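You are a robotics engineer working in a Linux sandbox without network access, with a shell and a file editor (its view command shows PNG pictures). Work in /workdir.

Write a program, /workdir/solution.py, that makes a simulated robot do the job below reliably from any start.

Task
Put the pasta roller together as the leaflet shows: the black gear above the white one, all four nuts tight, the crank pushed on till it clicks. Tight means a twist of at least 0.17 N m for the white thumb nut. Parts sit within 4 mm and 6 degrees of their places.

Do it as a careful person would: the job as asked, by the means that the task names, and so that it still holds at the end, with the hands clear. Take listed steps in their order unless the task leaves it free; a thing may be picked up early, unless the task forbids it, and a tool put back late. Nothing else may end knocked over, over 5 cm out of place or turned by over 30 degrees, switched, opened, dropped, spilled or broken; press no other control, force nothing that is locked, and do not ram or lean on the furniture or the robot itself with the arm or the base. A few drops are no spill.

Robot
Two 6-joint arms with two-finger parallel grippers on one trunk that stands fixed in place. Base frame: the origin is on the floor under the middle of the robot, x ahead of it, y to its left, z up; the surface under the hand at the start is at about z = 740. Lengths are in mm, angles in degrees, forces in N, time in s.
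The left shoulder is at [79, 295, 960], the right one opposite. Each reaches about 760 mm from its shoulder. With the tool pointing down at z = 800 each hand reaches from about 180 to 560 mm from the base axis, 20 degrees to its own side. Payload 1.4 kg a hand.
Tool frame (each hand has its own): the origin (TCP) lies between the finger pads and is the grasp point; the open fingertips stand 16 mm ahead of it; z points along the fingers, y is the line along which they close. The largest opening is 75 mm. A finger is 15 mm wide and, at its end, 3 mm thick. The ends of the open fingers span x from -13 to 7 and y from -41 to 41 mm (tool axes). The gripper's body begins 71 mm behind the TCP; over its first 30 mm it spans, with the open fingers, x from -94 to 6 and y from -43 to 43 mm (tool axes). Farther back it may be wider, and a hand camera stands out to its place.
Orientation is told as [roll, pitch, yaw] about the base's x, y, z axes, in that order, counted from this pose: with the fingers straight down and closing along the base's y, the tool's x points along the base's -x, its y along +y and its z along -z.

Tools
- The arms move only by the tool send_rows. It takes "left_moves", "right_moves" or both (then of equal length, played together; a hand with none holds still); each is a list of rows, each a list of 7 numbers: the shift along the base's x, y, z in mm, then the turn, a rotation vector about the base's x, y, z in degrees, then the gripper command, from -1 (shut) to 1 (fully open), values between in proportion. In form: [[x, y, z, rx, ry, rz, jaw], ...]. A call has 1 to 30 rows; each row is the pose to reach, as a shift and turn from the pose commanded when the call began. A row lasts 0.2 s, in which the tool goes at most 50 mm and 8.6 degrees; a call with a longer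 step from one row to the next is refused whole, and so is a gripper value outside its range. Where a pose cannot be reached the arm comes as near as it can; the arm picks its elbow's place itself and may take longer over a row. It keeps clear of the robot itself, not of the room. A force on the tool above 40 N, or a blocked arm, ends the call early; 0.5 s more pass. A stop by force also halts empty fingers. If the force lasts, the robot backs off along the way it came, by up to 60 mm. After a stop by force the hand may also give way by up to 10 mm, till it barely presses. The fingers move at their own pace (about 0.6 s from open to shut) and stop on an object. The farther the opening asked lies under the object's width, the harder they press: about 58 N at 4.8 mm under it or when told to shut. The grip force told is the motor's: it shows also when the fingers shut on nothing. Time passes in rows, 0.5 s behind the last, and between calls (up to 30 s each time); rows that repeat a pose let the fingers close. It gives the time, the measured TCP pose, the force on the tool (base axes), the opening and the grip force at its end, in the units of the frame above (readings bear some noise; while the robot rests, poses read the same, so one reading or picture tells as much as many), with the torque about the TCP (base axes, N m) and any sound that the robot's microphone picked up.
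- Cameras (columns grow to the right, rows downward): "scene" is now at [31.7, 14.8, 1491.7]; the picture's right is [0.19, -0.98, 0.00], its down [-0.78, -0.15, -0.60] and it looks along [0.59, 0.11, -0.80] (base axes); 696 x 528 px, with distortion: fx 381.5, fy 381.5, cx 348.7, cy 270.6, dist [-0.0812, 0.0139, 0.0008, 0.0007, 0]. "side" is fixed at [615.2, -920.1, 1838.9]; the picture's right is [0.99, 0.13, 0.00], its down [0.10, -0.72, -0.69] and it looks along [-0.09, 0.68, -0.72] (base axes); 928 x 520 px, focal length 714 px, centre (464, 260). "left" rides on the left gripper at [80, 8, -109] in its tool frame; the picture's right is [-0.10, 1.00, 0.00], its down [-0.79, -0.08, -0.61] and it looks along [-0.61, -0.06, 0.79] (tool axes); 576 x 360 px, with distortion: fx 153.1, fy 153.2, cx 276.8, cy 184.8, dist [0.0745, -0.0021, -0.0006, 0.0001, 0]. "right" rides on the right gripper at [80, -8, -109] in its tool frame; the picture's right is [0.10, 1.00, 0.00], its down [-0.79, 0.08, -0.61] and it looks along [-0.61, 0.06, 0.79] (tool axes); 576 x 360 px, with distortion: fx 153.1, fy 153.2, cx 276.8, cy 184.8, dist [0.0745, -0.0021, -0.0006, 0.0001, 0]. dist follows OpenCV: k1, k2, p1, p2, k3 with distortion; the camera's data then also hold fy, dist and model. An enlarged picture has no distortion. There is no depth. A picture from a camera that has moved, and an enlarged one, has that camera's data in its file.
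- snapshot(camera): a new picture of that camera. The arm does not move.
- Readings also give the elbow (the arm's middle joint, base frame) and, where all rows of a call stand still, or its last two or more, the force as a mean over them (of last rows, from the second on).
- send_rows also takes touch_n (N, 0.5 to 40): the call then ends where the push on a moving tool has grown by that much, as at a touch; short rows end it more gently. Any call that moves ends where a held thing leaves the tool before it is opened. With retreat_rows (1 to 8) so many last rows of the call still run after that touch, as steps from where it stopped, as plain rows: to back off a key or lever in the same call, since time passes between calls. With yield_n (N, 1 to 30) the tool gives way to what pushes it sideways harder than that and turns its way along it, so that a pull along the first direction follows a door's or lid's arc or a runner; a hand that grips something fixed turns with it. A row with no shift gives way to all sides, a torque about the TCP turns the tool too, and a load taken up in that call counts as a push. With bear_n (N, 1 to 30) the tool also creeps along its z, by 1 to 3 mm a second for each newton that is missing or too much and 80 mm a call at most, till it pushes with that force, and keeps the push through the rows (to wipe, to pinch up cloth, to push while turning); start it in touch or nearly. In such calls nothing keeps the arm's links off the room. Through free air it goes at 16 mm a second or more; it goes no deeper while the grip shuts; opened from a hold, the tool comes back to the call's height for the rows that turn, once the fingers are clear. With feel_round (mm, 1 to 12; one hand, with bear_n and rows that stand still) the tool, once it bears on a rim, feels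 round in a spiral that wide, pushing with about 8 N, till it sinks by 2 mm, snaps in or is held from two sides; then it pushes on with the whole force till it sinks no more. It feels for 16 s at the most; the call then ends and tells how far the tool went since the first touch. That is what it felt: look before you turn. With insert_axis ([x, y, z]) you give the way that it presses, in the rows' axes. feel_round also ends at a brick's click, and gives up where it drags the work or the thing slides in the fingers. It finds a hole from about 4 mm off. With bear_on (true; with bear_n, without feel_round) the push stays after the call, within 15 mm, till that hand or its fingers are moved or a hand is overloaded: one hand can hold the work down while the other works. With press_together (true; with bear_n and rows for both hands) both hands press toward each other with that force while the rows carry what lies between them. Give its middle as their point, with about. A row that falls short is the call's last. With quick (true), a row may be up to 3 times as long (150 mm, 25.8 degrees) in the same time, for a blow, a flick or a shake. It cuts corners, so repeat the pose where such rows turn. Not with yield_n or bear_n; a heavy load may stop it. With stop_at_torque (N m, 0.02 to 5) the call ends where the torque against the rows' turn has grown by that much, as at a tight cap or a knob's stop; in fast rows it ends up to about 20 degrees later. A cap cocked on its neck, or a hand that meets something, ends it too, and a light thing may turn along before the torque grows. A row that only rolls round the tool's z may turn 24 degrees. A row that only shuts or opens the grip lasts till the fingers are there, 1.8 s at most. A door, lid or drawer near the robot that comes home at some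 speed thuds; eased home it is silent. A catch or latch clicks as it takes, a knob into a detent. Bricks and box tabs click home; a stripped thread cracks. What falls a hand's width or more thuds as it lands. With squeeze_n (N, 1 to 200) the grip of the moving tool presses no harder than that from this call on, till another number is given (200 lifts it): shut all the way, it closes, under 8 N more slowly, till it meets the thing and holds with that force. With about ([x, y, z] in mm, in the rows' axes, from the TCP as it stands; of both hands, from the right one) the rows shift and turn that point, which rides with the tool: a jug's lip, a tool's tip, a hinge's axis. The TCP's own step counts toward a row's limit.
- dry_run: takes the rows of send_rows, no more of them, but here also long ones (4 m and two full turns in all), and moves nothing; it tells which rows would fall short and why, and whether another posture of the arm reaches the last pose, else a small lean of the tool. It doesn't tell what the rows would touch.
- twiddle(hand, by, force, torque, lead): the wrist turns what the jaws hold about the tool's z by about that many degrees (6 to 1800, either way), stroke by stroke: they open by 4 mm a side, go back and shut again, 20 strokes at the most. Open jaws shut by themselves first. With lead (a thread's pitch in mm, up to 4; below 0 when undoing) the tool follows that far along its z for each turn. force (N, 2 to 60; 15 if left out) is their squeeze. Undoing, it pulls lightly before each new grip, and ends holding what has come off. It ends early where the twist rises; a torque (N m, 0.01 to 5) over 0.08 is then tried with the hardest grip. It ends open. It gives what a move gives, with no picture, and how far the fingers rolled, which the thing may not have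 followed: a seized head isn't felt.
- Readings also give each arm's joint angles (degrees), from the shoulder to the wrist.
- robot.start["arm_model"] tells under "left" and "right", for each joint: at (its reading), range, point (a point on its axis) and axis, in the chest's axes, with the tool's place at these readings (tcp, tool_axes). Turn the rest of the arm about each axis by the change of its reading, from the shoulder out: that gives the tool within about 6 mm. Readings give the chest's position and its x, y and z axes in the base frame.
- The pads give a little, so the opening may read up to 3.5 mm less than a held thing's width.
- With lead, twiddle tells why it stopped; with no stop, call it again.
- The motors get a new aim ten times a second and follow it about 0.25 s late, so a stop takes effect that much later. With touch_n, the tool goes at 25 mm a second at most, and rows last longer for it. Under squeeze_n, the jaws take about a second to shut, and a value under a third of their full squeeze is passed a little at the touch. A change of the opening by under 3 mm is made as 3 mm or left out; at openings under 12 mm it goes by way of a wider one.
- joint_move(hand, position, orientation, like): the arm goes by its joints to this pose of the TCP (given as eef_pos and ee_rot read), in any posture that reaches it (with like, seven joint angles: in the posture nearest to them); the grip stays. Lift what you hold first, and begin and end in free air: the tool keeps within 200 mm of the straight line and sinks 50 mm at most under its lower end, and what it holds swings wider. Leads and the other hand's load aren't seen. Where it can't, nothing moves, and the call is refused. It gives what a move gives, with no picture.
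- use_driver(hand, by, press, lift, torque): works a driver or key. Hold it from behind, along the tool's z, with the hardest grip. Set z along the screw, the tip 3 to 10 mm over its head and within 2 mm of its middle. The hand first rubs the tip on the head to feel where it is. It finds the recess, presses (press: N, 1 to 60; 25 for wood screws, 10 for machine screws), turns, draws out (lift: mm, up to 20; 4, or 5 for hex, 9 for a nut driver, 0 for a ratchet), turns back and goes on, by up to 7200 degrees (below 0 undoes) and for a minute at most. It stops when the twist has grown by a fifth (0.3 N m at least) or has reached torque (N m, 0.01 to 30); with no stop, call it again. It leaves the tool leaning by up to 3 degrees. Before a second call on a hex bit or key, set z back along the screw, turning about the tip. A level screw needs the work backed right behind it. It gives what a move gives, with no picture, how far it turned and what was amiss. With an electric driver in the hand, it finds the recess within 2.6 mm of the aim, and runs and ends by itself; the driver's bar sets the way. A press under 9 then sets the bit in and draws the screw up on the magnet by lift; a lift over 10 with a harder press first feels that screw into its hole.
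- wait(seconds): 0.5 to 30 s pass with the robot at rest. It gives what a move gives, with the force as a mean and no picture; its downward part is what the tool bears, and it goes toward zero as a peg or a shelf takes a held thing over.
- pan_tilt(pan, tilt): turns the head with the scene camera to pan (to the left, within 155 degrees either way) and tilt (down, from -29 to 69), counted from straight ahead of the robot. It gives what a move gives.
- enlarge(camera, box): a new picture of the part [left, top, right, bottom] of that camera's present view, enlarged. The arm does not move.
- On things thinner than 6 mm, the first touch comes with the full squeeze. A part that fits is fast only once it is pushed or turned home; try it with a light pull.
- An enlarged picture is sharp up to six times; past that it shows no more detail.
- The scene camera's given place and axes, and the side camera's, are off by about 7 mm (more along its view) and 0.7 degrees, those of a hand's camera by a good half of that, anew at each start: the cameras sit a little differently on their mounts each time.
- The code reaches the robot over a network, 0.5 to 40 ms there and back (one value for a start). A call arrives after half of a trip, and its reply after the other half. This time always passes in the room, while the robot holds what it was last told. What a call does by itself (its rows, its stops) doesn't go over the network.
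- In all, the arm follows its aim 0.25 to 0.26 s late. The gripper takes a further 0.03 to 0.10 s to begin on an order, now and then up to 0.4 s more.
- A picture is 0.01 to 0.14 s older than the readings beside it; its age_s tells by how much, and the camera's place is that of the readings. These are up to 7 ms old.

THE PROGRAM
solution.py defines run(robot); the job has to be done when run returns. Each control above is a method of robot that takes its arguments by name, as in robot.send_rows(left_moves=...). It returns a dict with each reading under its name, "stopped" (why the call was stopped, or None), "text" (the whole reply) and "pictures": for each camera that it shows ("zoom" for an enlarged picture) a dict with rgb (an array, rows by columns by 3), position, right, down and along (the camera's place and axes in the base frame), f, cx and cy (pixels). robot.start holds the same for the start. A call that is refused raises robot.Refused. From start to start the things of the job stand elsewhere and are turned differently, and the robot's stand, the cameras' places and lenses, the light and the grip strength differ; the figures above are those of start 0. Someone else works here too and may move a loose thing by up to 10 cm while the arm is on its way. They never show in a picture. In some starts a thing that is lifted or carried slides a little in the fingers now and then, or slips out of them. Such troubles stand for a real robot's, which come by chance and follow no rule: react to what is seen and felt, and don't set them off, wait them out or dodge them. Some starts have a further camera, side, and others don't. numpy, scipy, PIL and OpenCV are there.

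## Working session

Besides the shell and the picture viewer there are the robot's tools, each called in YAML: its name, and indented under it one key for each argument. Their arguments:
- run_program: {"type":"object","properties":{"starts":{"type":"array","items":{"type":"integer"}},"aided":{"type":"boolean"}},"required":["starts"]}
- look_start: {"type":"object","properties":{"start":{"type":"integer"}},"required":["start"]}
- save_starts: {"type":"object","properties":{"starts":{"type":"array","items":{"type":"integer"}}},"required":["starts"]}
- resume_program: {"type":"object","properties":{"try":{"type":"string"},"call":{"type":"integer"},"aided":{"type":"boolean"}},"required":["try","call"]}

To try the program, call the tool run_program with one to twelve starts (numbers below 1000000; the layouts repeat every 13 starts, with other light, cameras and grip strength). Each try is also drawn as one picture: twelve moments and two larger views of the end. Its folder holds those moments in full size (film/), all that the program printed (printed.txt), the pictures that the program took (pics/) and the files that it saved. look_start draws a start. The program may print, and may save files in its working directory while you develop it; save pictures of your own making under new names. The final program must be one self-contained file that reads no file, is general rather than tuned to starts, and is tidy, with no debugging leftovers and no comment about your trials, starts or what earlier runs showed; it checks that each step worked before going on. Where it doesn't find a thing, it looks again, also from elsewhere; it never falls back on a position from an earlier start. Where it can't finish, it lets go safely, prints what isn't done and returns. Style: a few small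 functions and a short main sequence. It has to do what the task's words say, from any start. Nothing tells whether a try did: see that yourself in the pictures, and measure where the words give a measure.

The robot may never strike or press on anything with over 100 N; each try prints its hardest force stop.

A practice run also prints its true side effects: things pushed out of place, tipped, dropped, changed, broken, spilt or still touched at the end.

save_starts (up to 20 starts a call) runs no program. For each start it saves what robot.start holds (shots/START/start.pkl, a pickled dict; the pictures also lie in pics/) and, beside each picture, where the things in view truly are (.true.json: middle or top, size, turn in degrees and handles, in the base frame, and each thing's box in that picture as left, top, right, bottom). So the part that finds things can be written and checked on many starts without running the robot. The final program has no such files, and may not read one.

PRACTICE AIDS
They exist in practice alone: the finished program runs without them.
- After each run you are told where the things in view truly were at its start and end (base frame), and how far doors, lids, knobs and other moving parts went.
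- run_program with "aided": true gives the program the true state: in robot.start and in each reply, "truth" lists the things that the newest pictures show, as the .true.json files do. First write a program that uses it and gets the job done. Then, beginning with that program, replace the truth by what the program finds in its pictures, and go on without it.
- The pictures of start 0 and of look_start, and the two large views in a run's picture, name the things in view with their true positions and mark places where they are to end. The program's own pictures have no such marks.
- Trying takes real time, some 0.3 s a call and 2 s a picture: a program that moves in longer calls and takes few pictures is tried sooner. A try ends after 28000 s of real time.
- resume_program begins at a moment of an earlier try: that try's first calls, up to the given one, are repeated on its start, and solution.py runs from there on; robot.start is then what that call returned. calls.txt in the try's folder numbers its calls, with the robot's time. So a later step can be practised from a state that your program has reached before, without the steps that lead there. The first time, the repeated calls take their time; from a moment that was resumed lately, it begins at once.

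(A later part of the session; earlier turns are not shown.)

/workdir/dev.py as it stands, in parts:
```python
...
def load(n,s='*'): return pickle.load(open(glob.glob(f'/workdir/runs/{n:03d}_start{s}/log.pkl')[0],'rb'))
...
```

View /workdir/runs/029_start300/film.png

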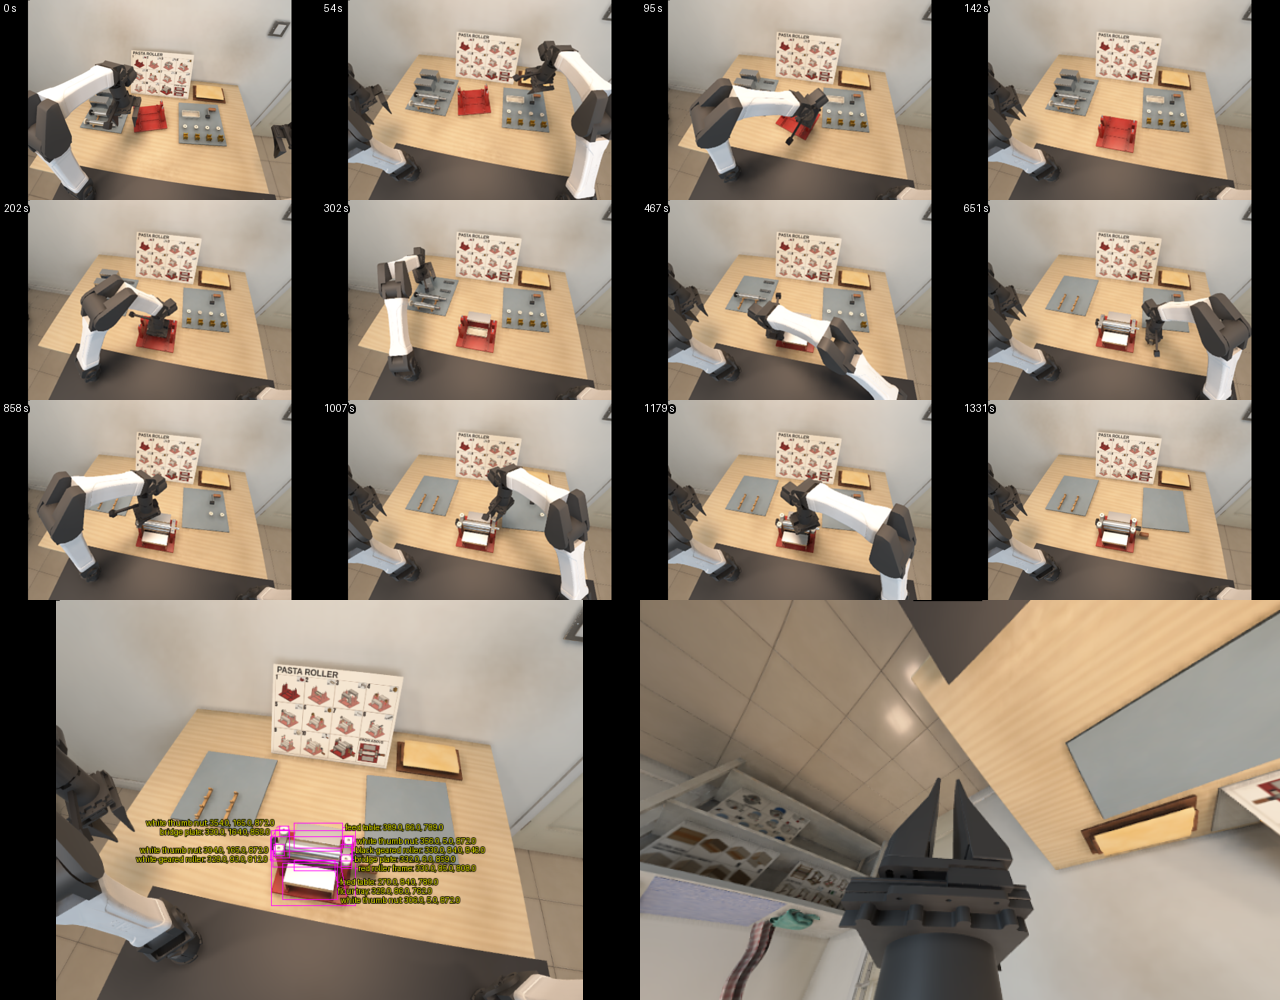

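```bash
cd /workdir && cmp solution.py runs/029_start300/solution.py && echo same && python - <<'E'
import cv2,glob,numpy as np
ims=[]
for s in range(300,310):
    f=sorted(glob.glob(f'runs/029_start{s}/film/*.png'))[-1]; im=cv2.imread(f)
    c=cv2.resize(im[290:410,270:450],None,fx=2.2,fy=2.2,interpolation=cv2.INTER_CUBIC); cv2.putText(c,str(s),(4,18),0,.6,(0,0,0),2); ims.append(c)
ims+= [np.zeros_like(ims[0])]*2
cv2.imwrite('pics/ends_029.png',np.vstack([np.hstack(ims[k:k+4]) for k in (0,4,8)]))
E
for s in 30{0..9}; do echo "== $s"; awk '{print $4}' runs/029_start$s/calls.txt | sort | uniq -c | tr '\n' ' '; echo; awk 'NF>4' runs/029_start$s/calls.txt | cut -d' ' -f4- | cut -c1-60 | sed 's/[0-9.]\+/N/g' | sort | uniq -c; echo -n "joint_move at: "; grep joint_move runs/029_start$s/calls.txt | awk '{printf "%s(%ds) ",$1,$2}'; echo; done
```

```text
same
== 300
     85 enlarge       7 joint_move       1 pan_tilt     503 send_rows       1 snapshot      83 wait 
joint_move at: 1(0s) 5(5s) 43(95s) 55(115s) 67(133s) 676(1323s) 679(1326s) 
== 301
     87 enlarge       7 joint_move       1 pan_tilt     520 send_rows       1 snapshot      85 wait 
joint_move at: 1(0s) 5(5s) 44(102s) 57(124s) 70(147s) 697(1329s) 700(1332s) 
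== 302
     98 enlarge      10 joint_move       1 pan_tilt     533 send_rows       1 snapshot      90 wait 
joint_move at: 1(0s) 5(6s) 44(100s) 58(127s) 70(147s) 82(166s) 130(255s) 133(261s) 729(1385s) 732(1389s) 
== 303
    108 enlarge      11 joint_move       1 pan_tilt     546 send_rows       1 snapshot      97 wait 
joint_move at: 1(0s) 5(5s) 43(97s) 56(119s) 68(138s) 163(325s) 166(331s) 341(665s) 344(671s) 760(1471s) 763(1474s) 
== 304
    116 enlarge      13 joint_move       1 pan_tilt     540 send_rows       1 snapshot      95 wait 
joint_move at: 1(0s) 5(5s) 43(99s) 55(120s) 67(139s) 88(183s) 91(191s) 154(314s) 158(322s) 189(392s) 192(398s) 762(1510s) 765(1513s) 
== 305
     87 enlarge       7 joint_move       1 pan_tilt     509 send_rows       1 snapshot      85 wait 
joint_move at: 1(0s) 5(6s) 43(94s) 55(115s) 67(134s) 686(1290s) 689(1294s) 
== 306
     90 enlarge       9 joint_move       1 pan_tilt     501 send_rows       1 snapshot      85 wait 
joint_move at: 1(0s) 5(5s) 43(97s) 55(118s) 68(140s) 280(548s) 283(554s) 683(1309s) 686(1312s) 
== 307
     84 enlarge       6 joint_move       1 pan_tilt     519 send_rows       1 snapshot      82 wait 
joint_move at: 1(0s) 5(5s) 43(96s) 55(115s) 689(1320s) 692(1323s) 
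== 308
     89 enlarge       7 joint_move       1 pan_tilt     526 send_rows       1 snapshot      87 wait 
joint_move at: 1(0s) 5(5s) 43(98s) 57(123s) 69(141s) 707(1347s) 710(1350s) 
== 309
    103 enlarge       9 joint_move       1 pan_tilt     573 send_rows       1 snapshot      98 wait 
joint_move at: 1(0s) 5(5s) 44(99s) 58(125s) 70(143s) 500(974s) 511(994s) 781(1510s) 784(1513s) 
```

View /workdir/pics/ends_029.png

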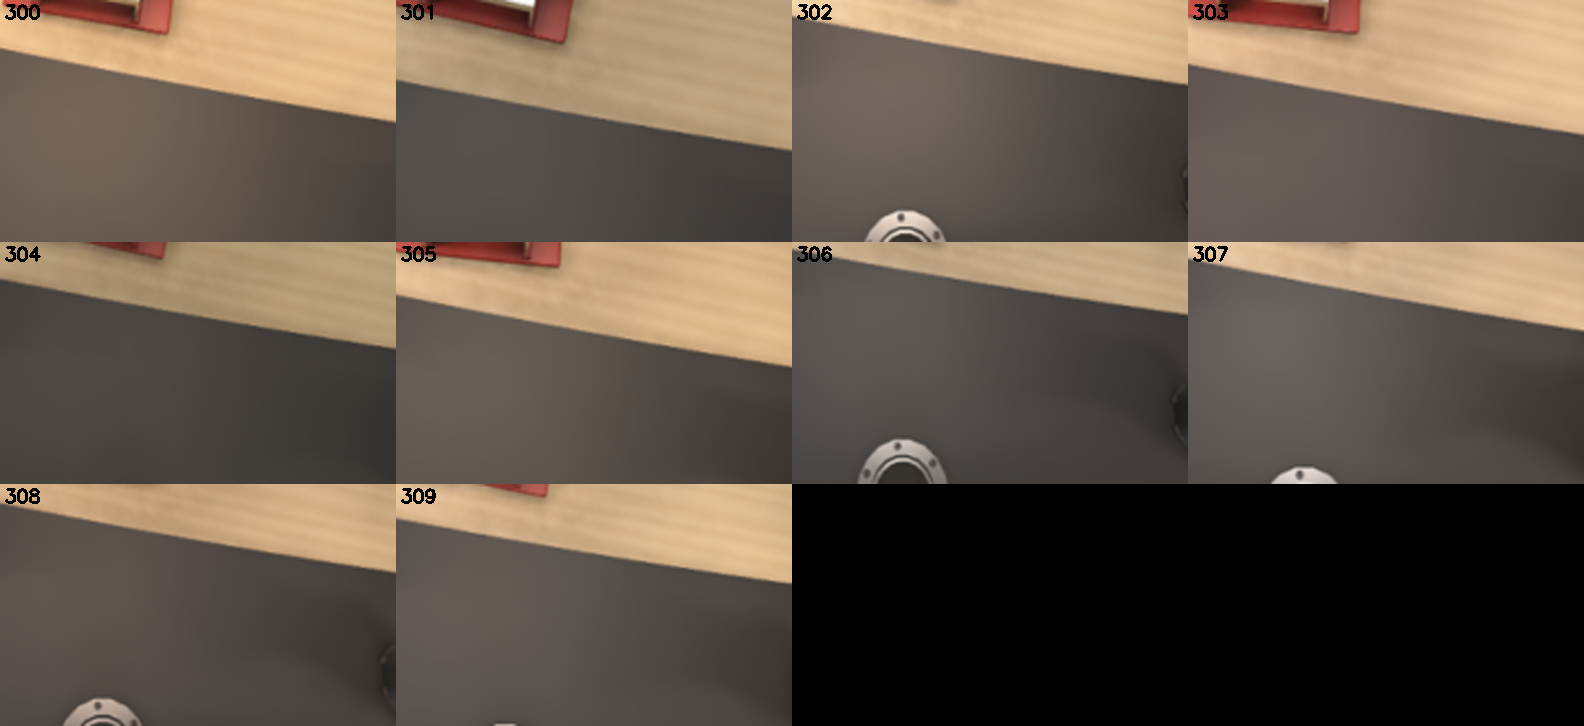

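```bash
cd /workdir && python - <<'E'
import cv2,glob,numpy as np
ims=[]
for s in range(300,310):
    f=sorted(glob.glob(f'runs/029_start{s}/film/*.png'))[-1]; im=cv2.imread(f)
    c=cv2.resize(im[200:312,200:350],None,fx=2.7,fy=2.7,interpolation=cv2.INTER_CUBIC); cv2.putText(c,str(s),(4,18),0,.6,(0,0,0),2); ims.append(c)
ims+= [np.zeros_like(ims[0])]*2
cv2.imwrite('pics/ends_029b.png',np.vstack([np.hstack(ims[k:k+4]) for k in (0,4,8)]))
E
cat cs.py cl.py; python - <<'E'
import glob,json
for s in (302,303,304,306,309):
    d=f'/workdir/runs/029_start{s}/'
    Z=sorted((int(f.split('/')[-1].split('_')[0]),json.load(open(f[:-3]+'json'))['position'][2]>1400) for f in glob.glob(d+'pics/*_zoom.png'))
    E=[l.split() for l in open(d+'calls.txt') if 'enlarge' in l]
    print(s,len(Z),len(E),' '.join(f"{k}{'S' if sc else ''}@{float(e[1]):.0f}" for (k,sc),e in zip(Z,E) if k>30))
E
```

```text
"""python cs.py RUN START from to [cols] [h=hand only]: contact sheet of the zooms in pics/"""
import sys,glob,cv2,json,numpy as np
run,st,a,b=map(int,sys.argv[1:5]); cols=int(sys.argv[5]) if len(sys.argv)>5 else 5
W=1700//cols; H=W*5//8; T=[]
for f in sorted(glob.glob('runs/%03d_start%d/pics/*_zoom.png'%(run,st)),key=lambda f:int(f.split('/')[-1].split('_')[0])):
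    k=int(f.split('/')[-1].split('_')[0])
    if a<=k<=b:
        j=json.load(open(f[:-3]+'json'))
        if 'h' in sys.argv[6:] and j['position'][2]>1400: continue
        im=cv2.resize(cv2.imread(f),(W,H),interpolation=cv2.INTER_AREA)
        cv2.putText(im,'%d %s'%(k,[int(v) for v in j['position']]),(2,12),0,.45,(0,255,0),1); T.append(im)
T+=[T[0]*0]*(-len(T)%cols)
cv2.imwrite('pics/m.png',np.vstack([np.hstack(T[i:i+cols]) for i in range(0,len(T),cols)])); print(len(T))
"""python cl.py RUN START pic_from pic_to: calls between two zoom pictures"""
import sys,glob
d='runs/%03d_start%s'%(int(sys.argv[1]),sys.argv[2]); a,b=map(int,sys.argv[3:5])
Z=sorted(int(f.split('/')[-1].split('_')[0]) for f in glob.glob(d+'/pics/*_zoom.png')); k=-1; t0=0; out=[]
for l in open(d+'/calls.txt'):
    n,t,_,w=l.split()[:4]; t=float(t)
    if w=='enlarge': k+=1; w='PIC%d(call %s)'%(Z[k],n)
    if k>=0 and a<=Z[k]<b or w.startswith('PIC%d('%b): out.append('%s %.1f'%(w.replace('send_rows','r'),t-t0))
    t0=t
print('; '.join(out))
302 98 98 34@70 38@74 41@79 47@88 58@101 63@110 75@128 79@134 89@149 93@154 103@167 108@179 122@200 127@212 134@220 137@228 151@245 154@254 162S@263 163S@263 164S@263 165S@263 166S@264 167S@264 168S@264 169S@283 173@290 181@306 192@323 196@340 206@356 210@362 216@375 228@393 233@403 242@418 247@428 252@438 262@452 266@460 271@470 281@484 285@494 291@503 301@518 306@529 311@539 320@554 324@559 329@568 338@581 343@591 349@603 358@617 362@623 367@634 376@646 379@653 384@661 387@668 392@679 402@692 406@702 415@717 420@728 425@738 433@748 444@764 448@769 503@871 507@881 518@898 522@910 528@922 538@939 542@946 595@1045 600@1056 606@1068 616@1083 619@1090 684@1201 687@1207 693@1219 708@1246 711@1253 765@1351 768@1357 773@1367
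303 108 108 34@68 38@73 41@78 45@82 56@98 60@104 72@121 76@126 86@139 91@151 104@171 108@179 113@185 117@192 130@210 135@223 146@240 150@248 157@262 168@276 172@292 184@312 187@317 198S@333 199S@333 200S@333 201S@333 202S@334 203S@334 204S@352 208@358 215@372 225@388 230@400 239@414 244@425 249@434 259@449 263@457 269@466 278@481 283@491 288@501 299@517 303@527 309@540 316@550 324@563 327@572 333@581 342@595 347@605 353@618 362@631 366@639 375@654 378@659 389S@673 390S@673 391S@673 392S@673 393S@674 394S@685 397@691 402@700 412@713 415@720 419@728 422@735 429@749 438@762 442@773 452@788 456@799 462@811 472@826 476@831 531@930 535@941 545@958 549@969 557@984 569@1006 572@1012 627@1110 631@1120 637@1132 647@1146 650@1153 704@1253 708@1260 714@1273 723@1287 726@1294 779@1395 783@1401 789@1413 798@1435 805@1452
304 116 116 34@70 38@74 42@80 46@84 57@100 61@106 72@122 76@127 86@140 91@152 102@168 107@182 115S@193 116S@193 117S@193 119S@194 120S@194 121S@194 122S@195 123S@195 124S@205 128@211 134@217 137@224 151@242 155@254 164@271 175@286 179@305 192S@323 193S@324 194S@324 195S@324 196S@324 197S@325 198S@325 199S@344 203@356 215@377 219@385 229S@400 230S@400 231S@400 232S@401 233S@401 234S@401 235S@402 236S@422 240@428 246@442 257@457 260@464 266@475 277@494 282@503 287@512 296@527 301@537 307@550 318@567 322@578 332@592 336@603 342@615 352@629 356@637 361@648 371@662 375@672 381@685 391@698 394@704 399@715 408@729 412@736 416@744 419@751 426@767 436@781 440@791 450@809 455@820 460@831 472@849 475@856 532@960 537@971 546@987 550@998 556@1011 570@1039 573@1046 628@1149 632@1159 638@1172 648@1190 654@1201 665@1218 668@1226 722@1326 725@1332 732@1348 741@1363 744@1368 800@1469 803@1477 809@1489
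306 90 90 34@69 38@74 42@79 45@83 57@98 61@104 72@120 77@128 87@141 91@150 104@170 109@182 115@190 119@197 132@215 137@224 146@244 157@259 161@276 171@292 174@297 181@310 193@327 196@334 204@349 214@366 219@374 224@383 234@398 238@407 244@418 253@431 258@441 264@455 276@474 279@481 285@492 294@504 298@514 304@525 313@538 317@546 324S@556 325S@556 326S@556 327S@556 328S@563 331@569 337@580 346@593 349@600 353@609 357@616 362@626 371@639 376@649 385@663 389@674 396@687 407@703 410@707 465@804 469@815 479@834 483@845 490@857 502@877 505@882 559@980 563@988 570@1001 581@1018 584@1026 639@1128 642@1134 648@1148 658@1161 661@1166 714@1264 717@1271 722@1282
309 103 103 34@70 38@74 41@79 45@83 58@100 62@106 76@126 79@132 90@145 95@157 106@173 111@185 116@191 120@198 133@216 138@225 147@244 159@261 163@274 175@294 178@299 186@314 196@332 205@343 209@354 219@369 224@379 231@393 241@408 245@416 251@426 260@440 265@450 270@460 281@476 284@483 290@495 301@512 305@520 311@530 320@543 324@553 330@563 339@576 342@582 348@592 358@607 361@614 365@622 369@629 375@642 384@655 389@666 399@683 403@693 410@705 420@720 423@726 479@823 484@834 494@851 498@862 506@876 515@897 521@911 530@929 536@943 544@960 559@987 564S@996 565S@996 566S@996 567S@996 568S@1009 571@1016 574@1021 578@1025 584@1038 594@1053 597@1056 651@1152 655@1162 661@1176 670@1189 673@1196 729@1300 732@1305 739@1320 750@1336 753@1343 807@1444 810@1450 816@1463 827@1486
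```

View /workdir/pics/ends_029b.png

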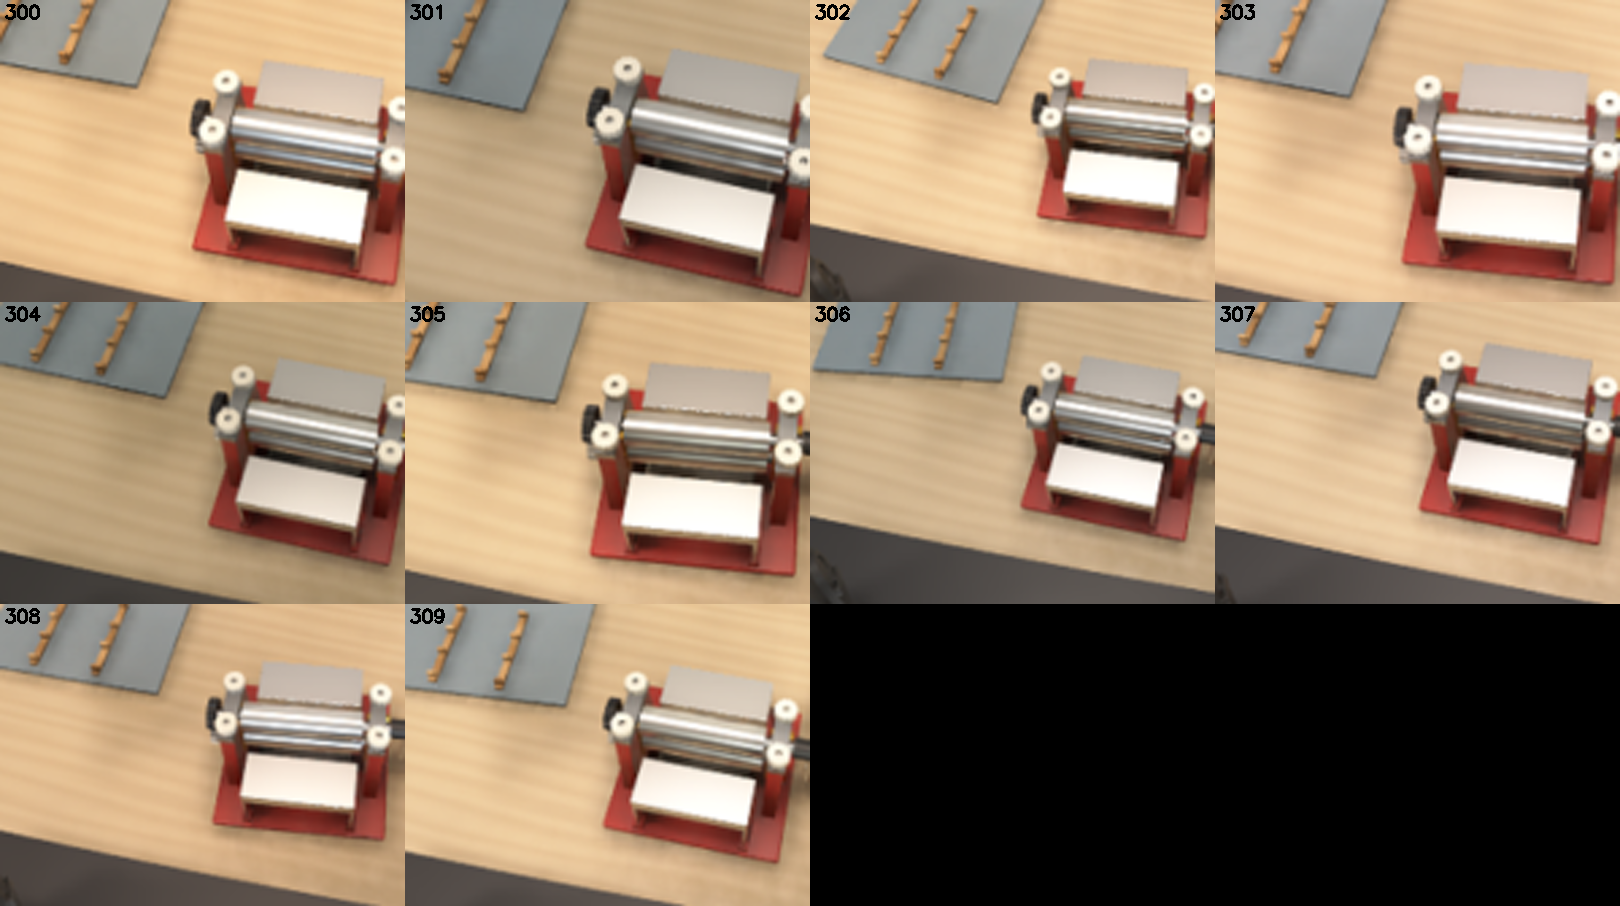

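```bash
cd /workdir && python - <<'E'
import cv2,glob,numpy as np
ims=[]
for s in range(300,310):
    f=sorted(glob.glob(f'runs/029_start{s}/film/*.png'))[-1]; im=cv2.imread(f)
    c=cv2.resize(im[210:310,265:395],None,fx=2.6,fy=2.6,interpolation=cv2.INTER_CUBIC); cv2.putText(c,str(s),(4,18),0,.6,(0,0,0),2); ims.append(c)
cv2.imwrite('pics/ends_029c.png',np.vstack([np.hstack(ims[k:k+5]) for k in (0,5)]))
rows=[(302,137,151,154,169),(303,172,184,187,204),(303,366,375,378,394),(304,91,102,107,124),(304,164,175,179,199),(304,203,215,219,236),(306,304,313,317,328),(309,530,544,559,568)]
R=[]
for s,*ks in rows:
    T=[]
    for k in ks:
        im=cv2.resize(cv2.imread(f'runs/029_start{s}/pics/{k:03d}_zoom.png'),(360,225),interpolation=cv2.INTER_AREA); cv2.putText(im,f'{s} {k}',(2,14),0,.5,(0,255,0),2); T.append(im)
    R.append(np.hstack(T))
cv2.imwrite('pics/retries_029a.png',np.vstack(R[:4])); cv2.imwrite('pics/retries_029b.png',np.vstack(R[4:]))
E
python cl.py 29 302 151 163; python cl.py 29 303 184 199; python cl.py 29 303 375 390; python cl.py 29 304 102 116; python cl.py 29 304 175 193; python cl.py 29 304 215 230; python cl.py 29 306 313 325; python cl.py 29 309 544 565
```

```text
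PIC151(call 125) 0.0; r 7.4; wait 1.0; PIC154(call 128) 0.0; wait 1.3; joint_move 0.7; r 4.0; wait 1.0; joint_move 0.7; r 1.4; PIC162(call 135) 0.0; PIC163(call 136) 0.2
PIC184(call 155) 0.1; r 4.2; wait 1.0; PIC187(call 158) 0.0; r 2.4; r 1.5; r 2.9; wait 1.0; joint_move 0.8; r 4.0; wait 1.1; joint_move 0.7; r 1.4; PIC198(call 168) 0.0; PIC199(call 169) 0.2
PIC375(call 333) 0.1; r 3.8; wait 1.0; PIC378(call 336) 0.0; r 2.1; r 0.9; r 1.8; wait 1.0; joint_move 0.7; r 3.6; wait 1.1; joint_move 0.7; r 1.5; PIC389(call 346) 0.0; PIC390(call 347) 0.2
PIC102(call 82) 0.0; r 5.7; r 6.4; wait 1.0; PIC107(call 86) 0.1; wait 1.2; joint_move 0.8; r 5.9; wait 1.0; joint_move 0.7; r 1.6; PIC115(call 93) 0.0; PIC116(call 94) 0.3
PIC175(call 145) 0.0; r 17.1; wait 1.0; PIC179(call 148) 0.1; r 2.7; r 2.2; r 2.1; r 1.5; wait 1.0; joint_move 0.7; r 1.0; r 4.3; wait 1.0; joint_move 0.8; r 1.4; PIC192(call 160) 0.0; PIC193(call 161) 0.3
PIC215(call 181) 0.1; r 7.1; wait 1.0; PIC219(call 184) 0.1; r 2.3; r 1.4; r 2.0; wait 1.1; joint_move 0.7; r 4.1; wait 1.0; joint_move 0.8; r 1.3; PIC229(call 194) 0.0; PIC230(call 195) 0.3
PIC313(call 275) 0.0; r 7.0; wait 1.0; PIC317(call 278) 0.1; wait 1.2; joint_move 0.7; r 4.3; wait 1.0; joint_move 0.7; r 1.6; PIC324(call 285) 0.0; PIC325(call 286) 0.2
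PIC544(call 494) 0.0; r 3.6; r 3.0; r 3.1; r 3.1; wait 1.0; joint_move 0.8; r 1.3; r 5.3; r 1.7; r 0.7; r 1.3; r 1.3; wait 1.0; PIC559(call 508) 0.0; r 5.1; wait 1.0; joint_move 0.8; r 1.5; PIC564(call 513) 0.0; PIC565(call 514) 0.3
```

View /workdir/pics/ends_029c.png

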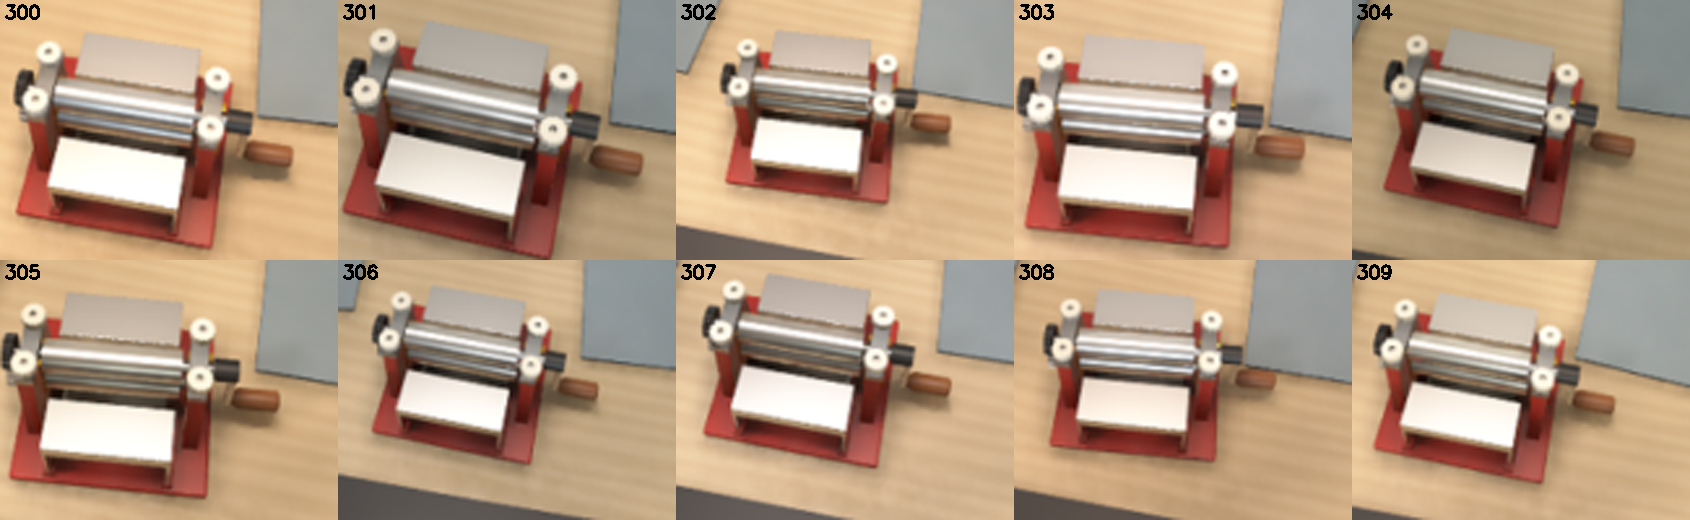

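View /workdir/pics/retries_029a.png

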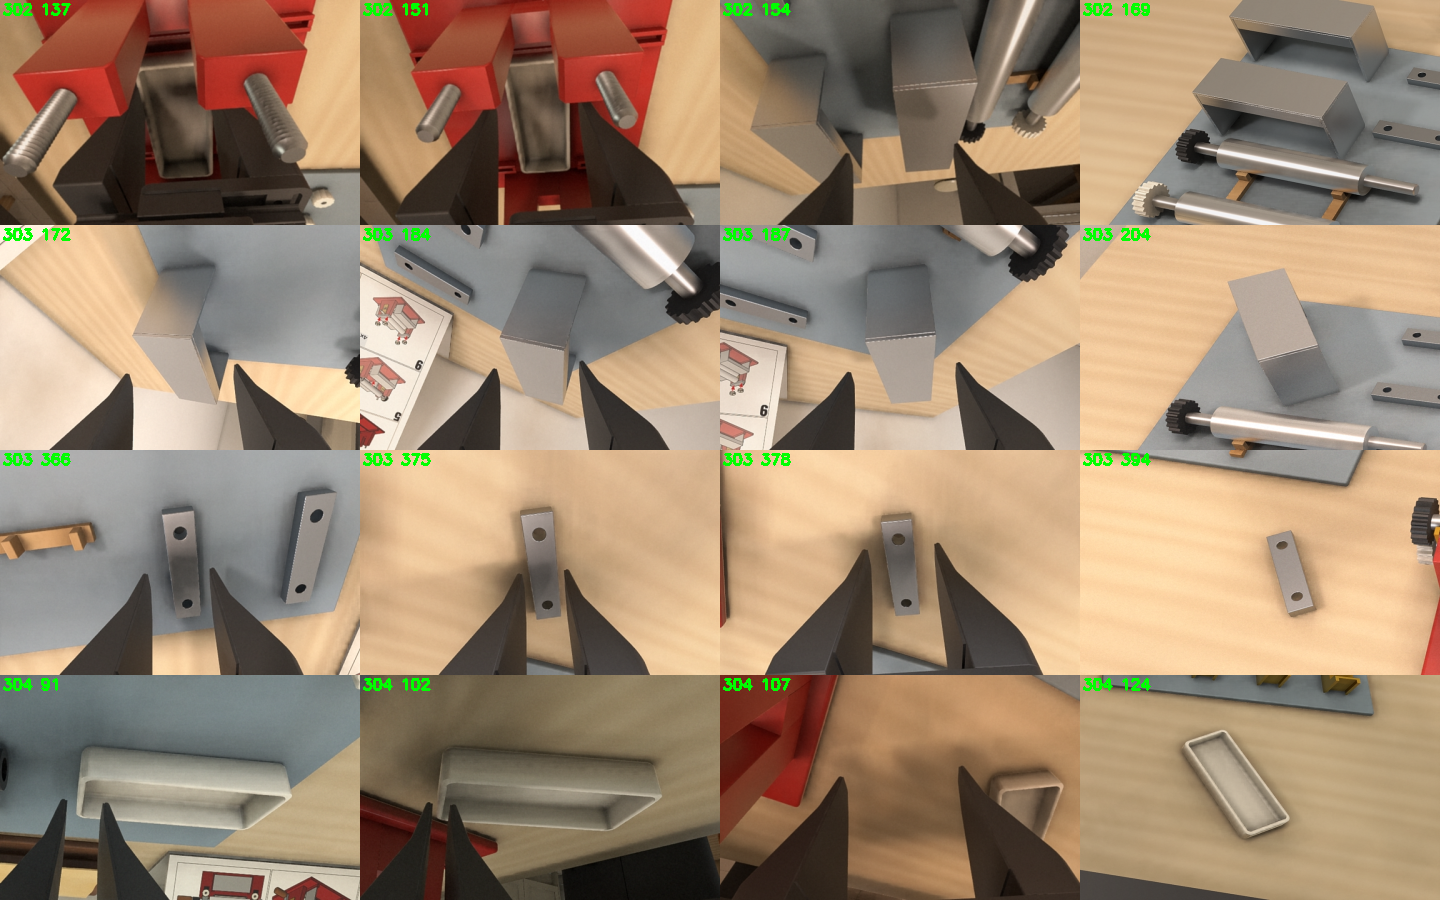

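View /workdir/pics/retries_029b.png

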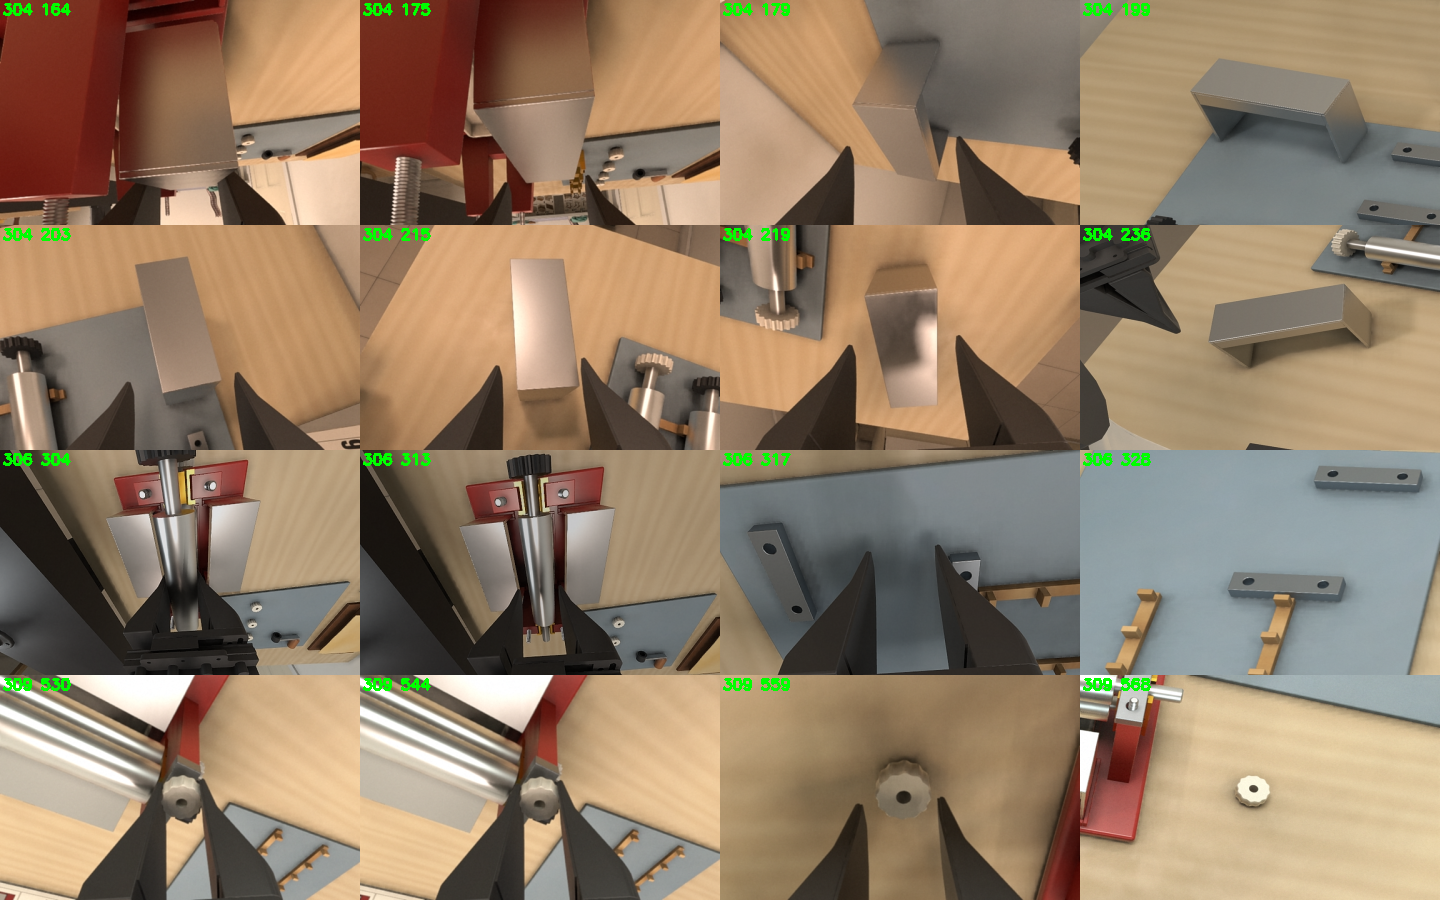

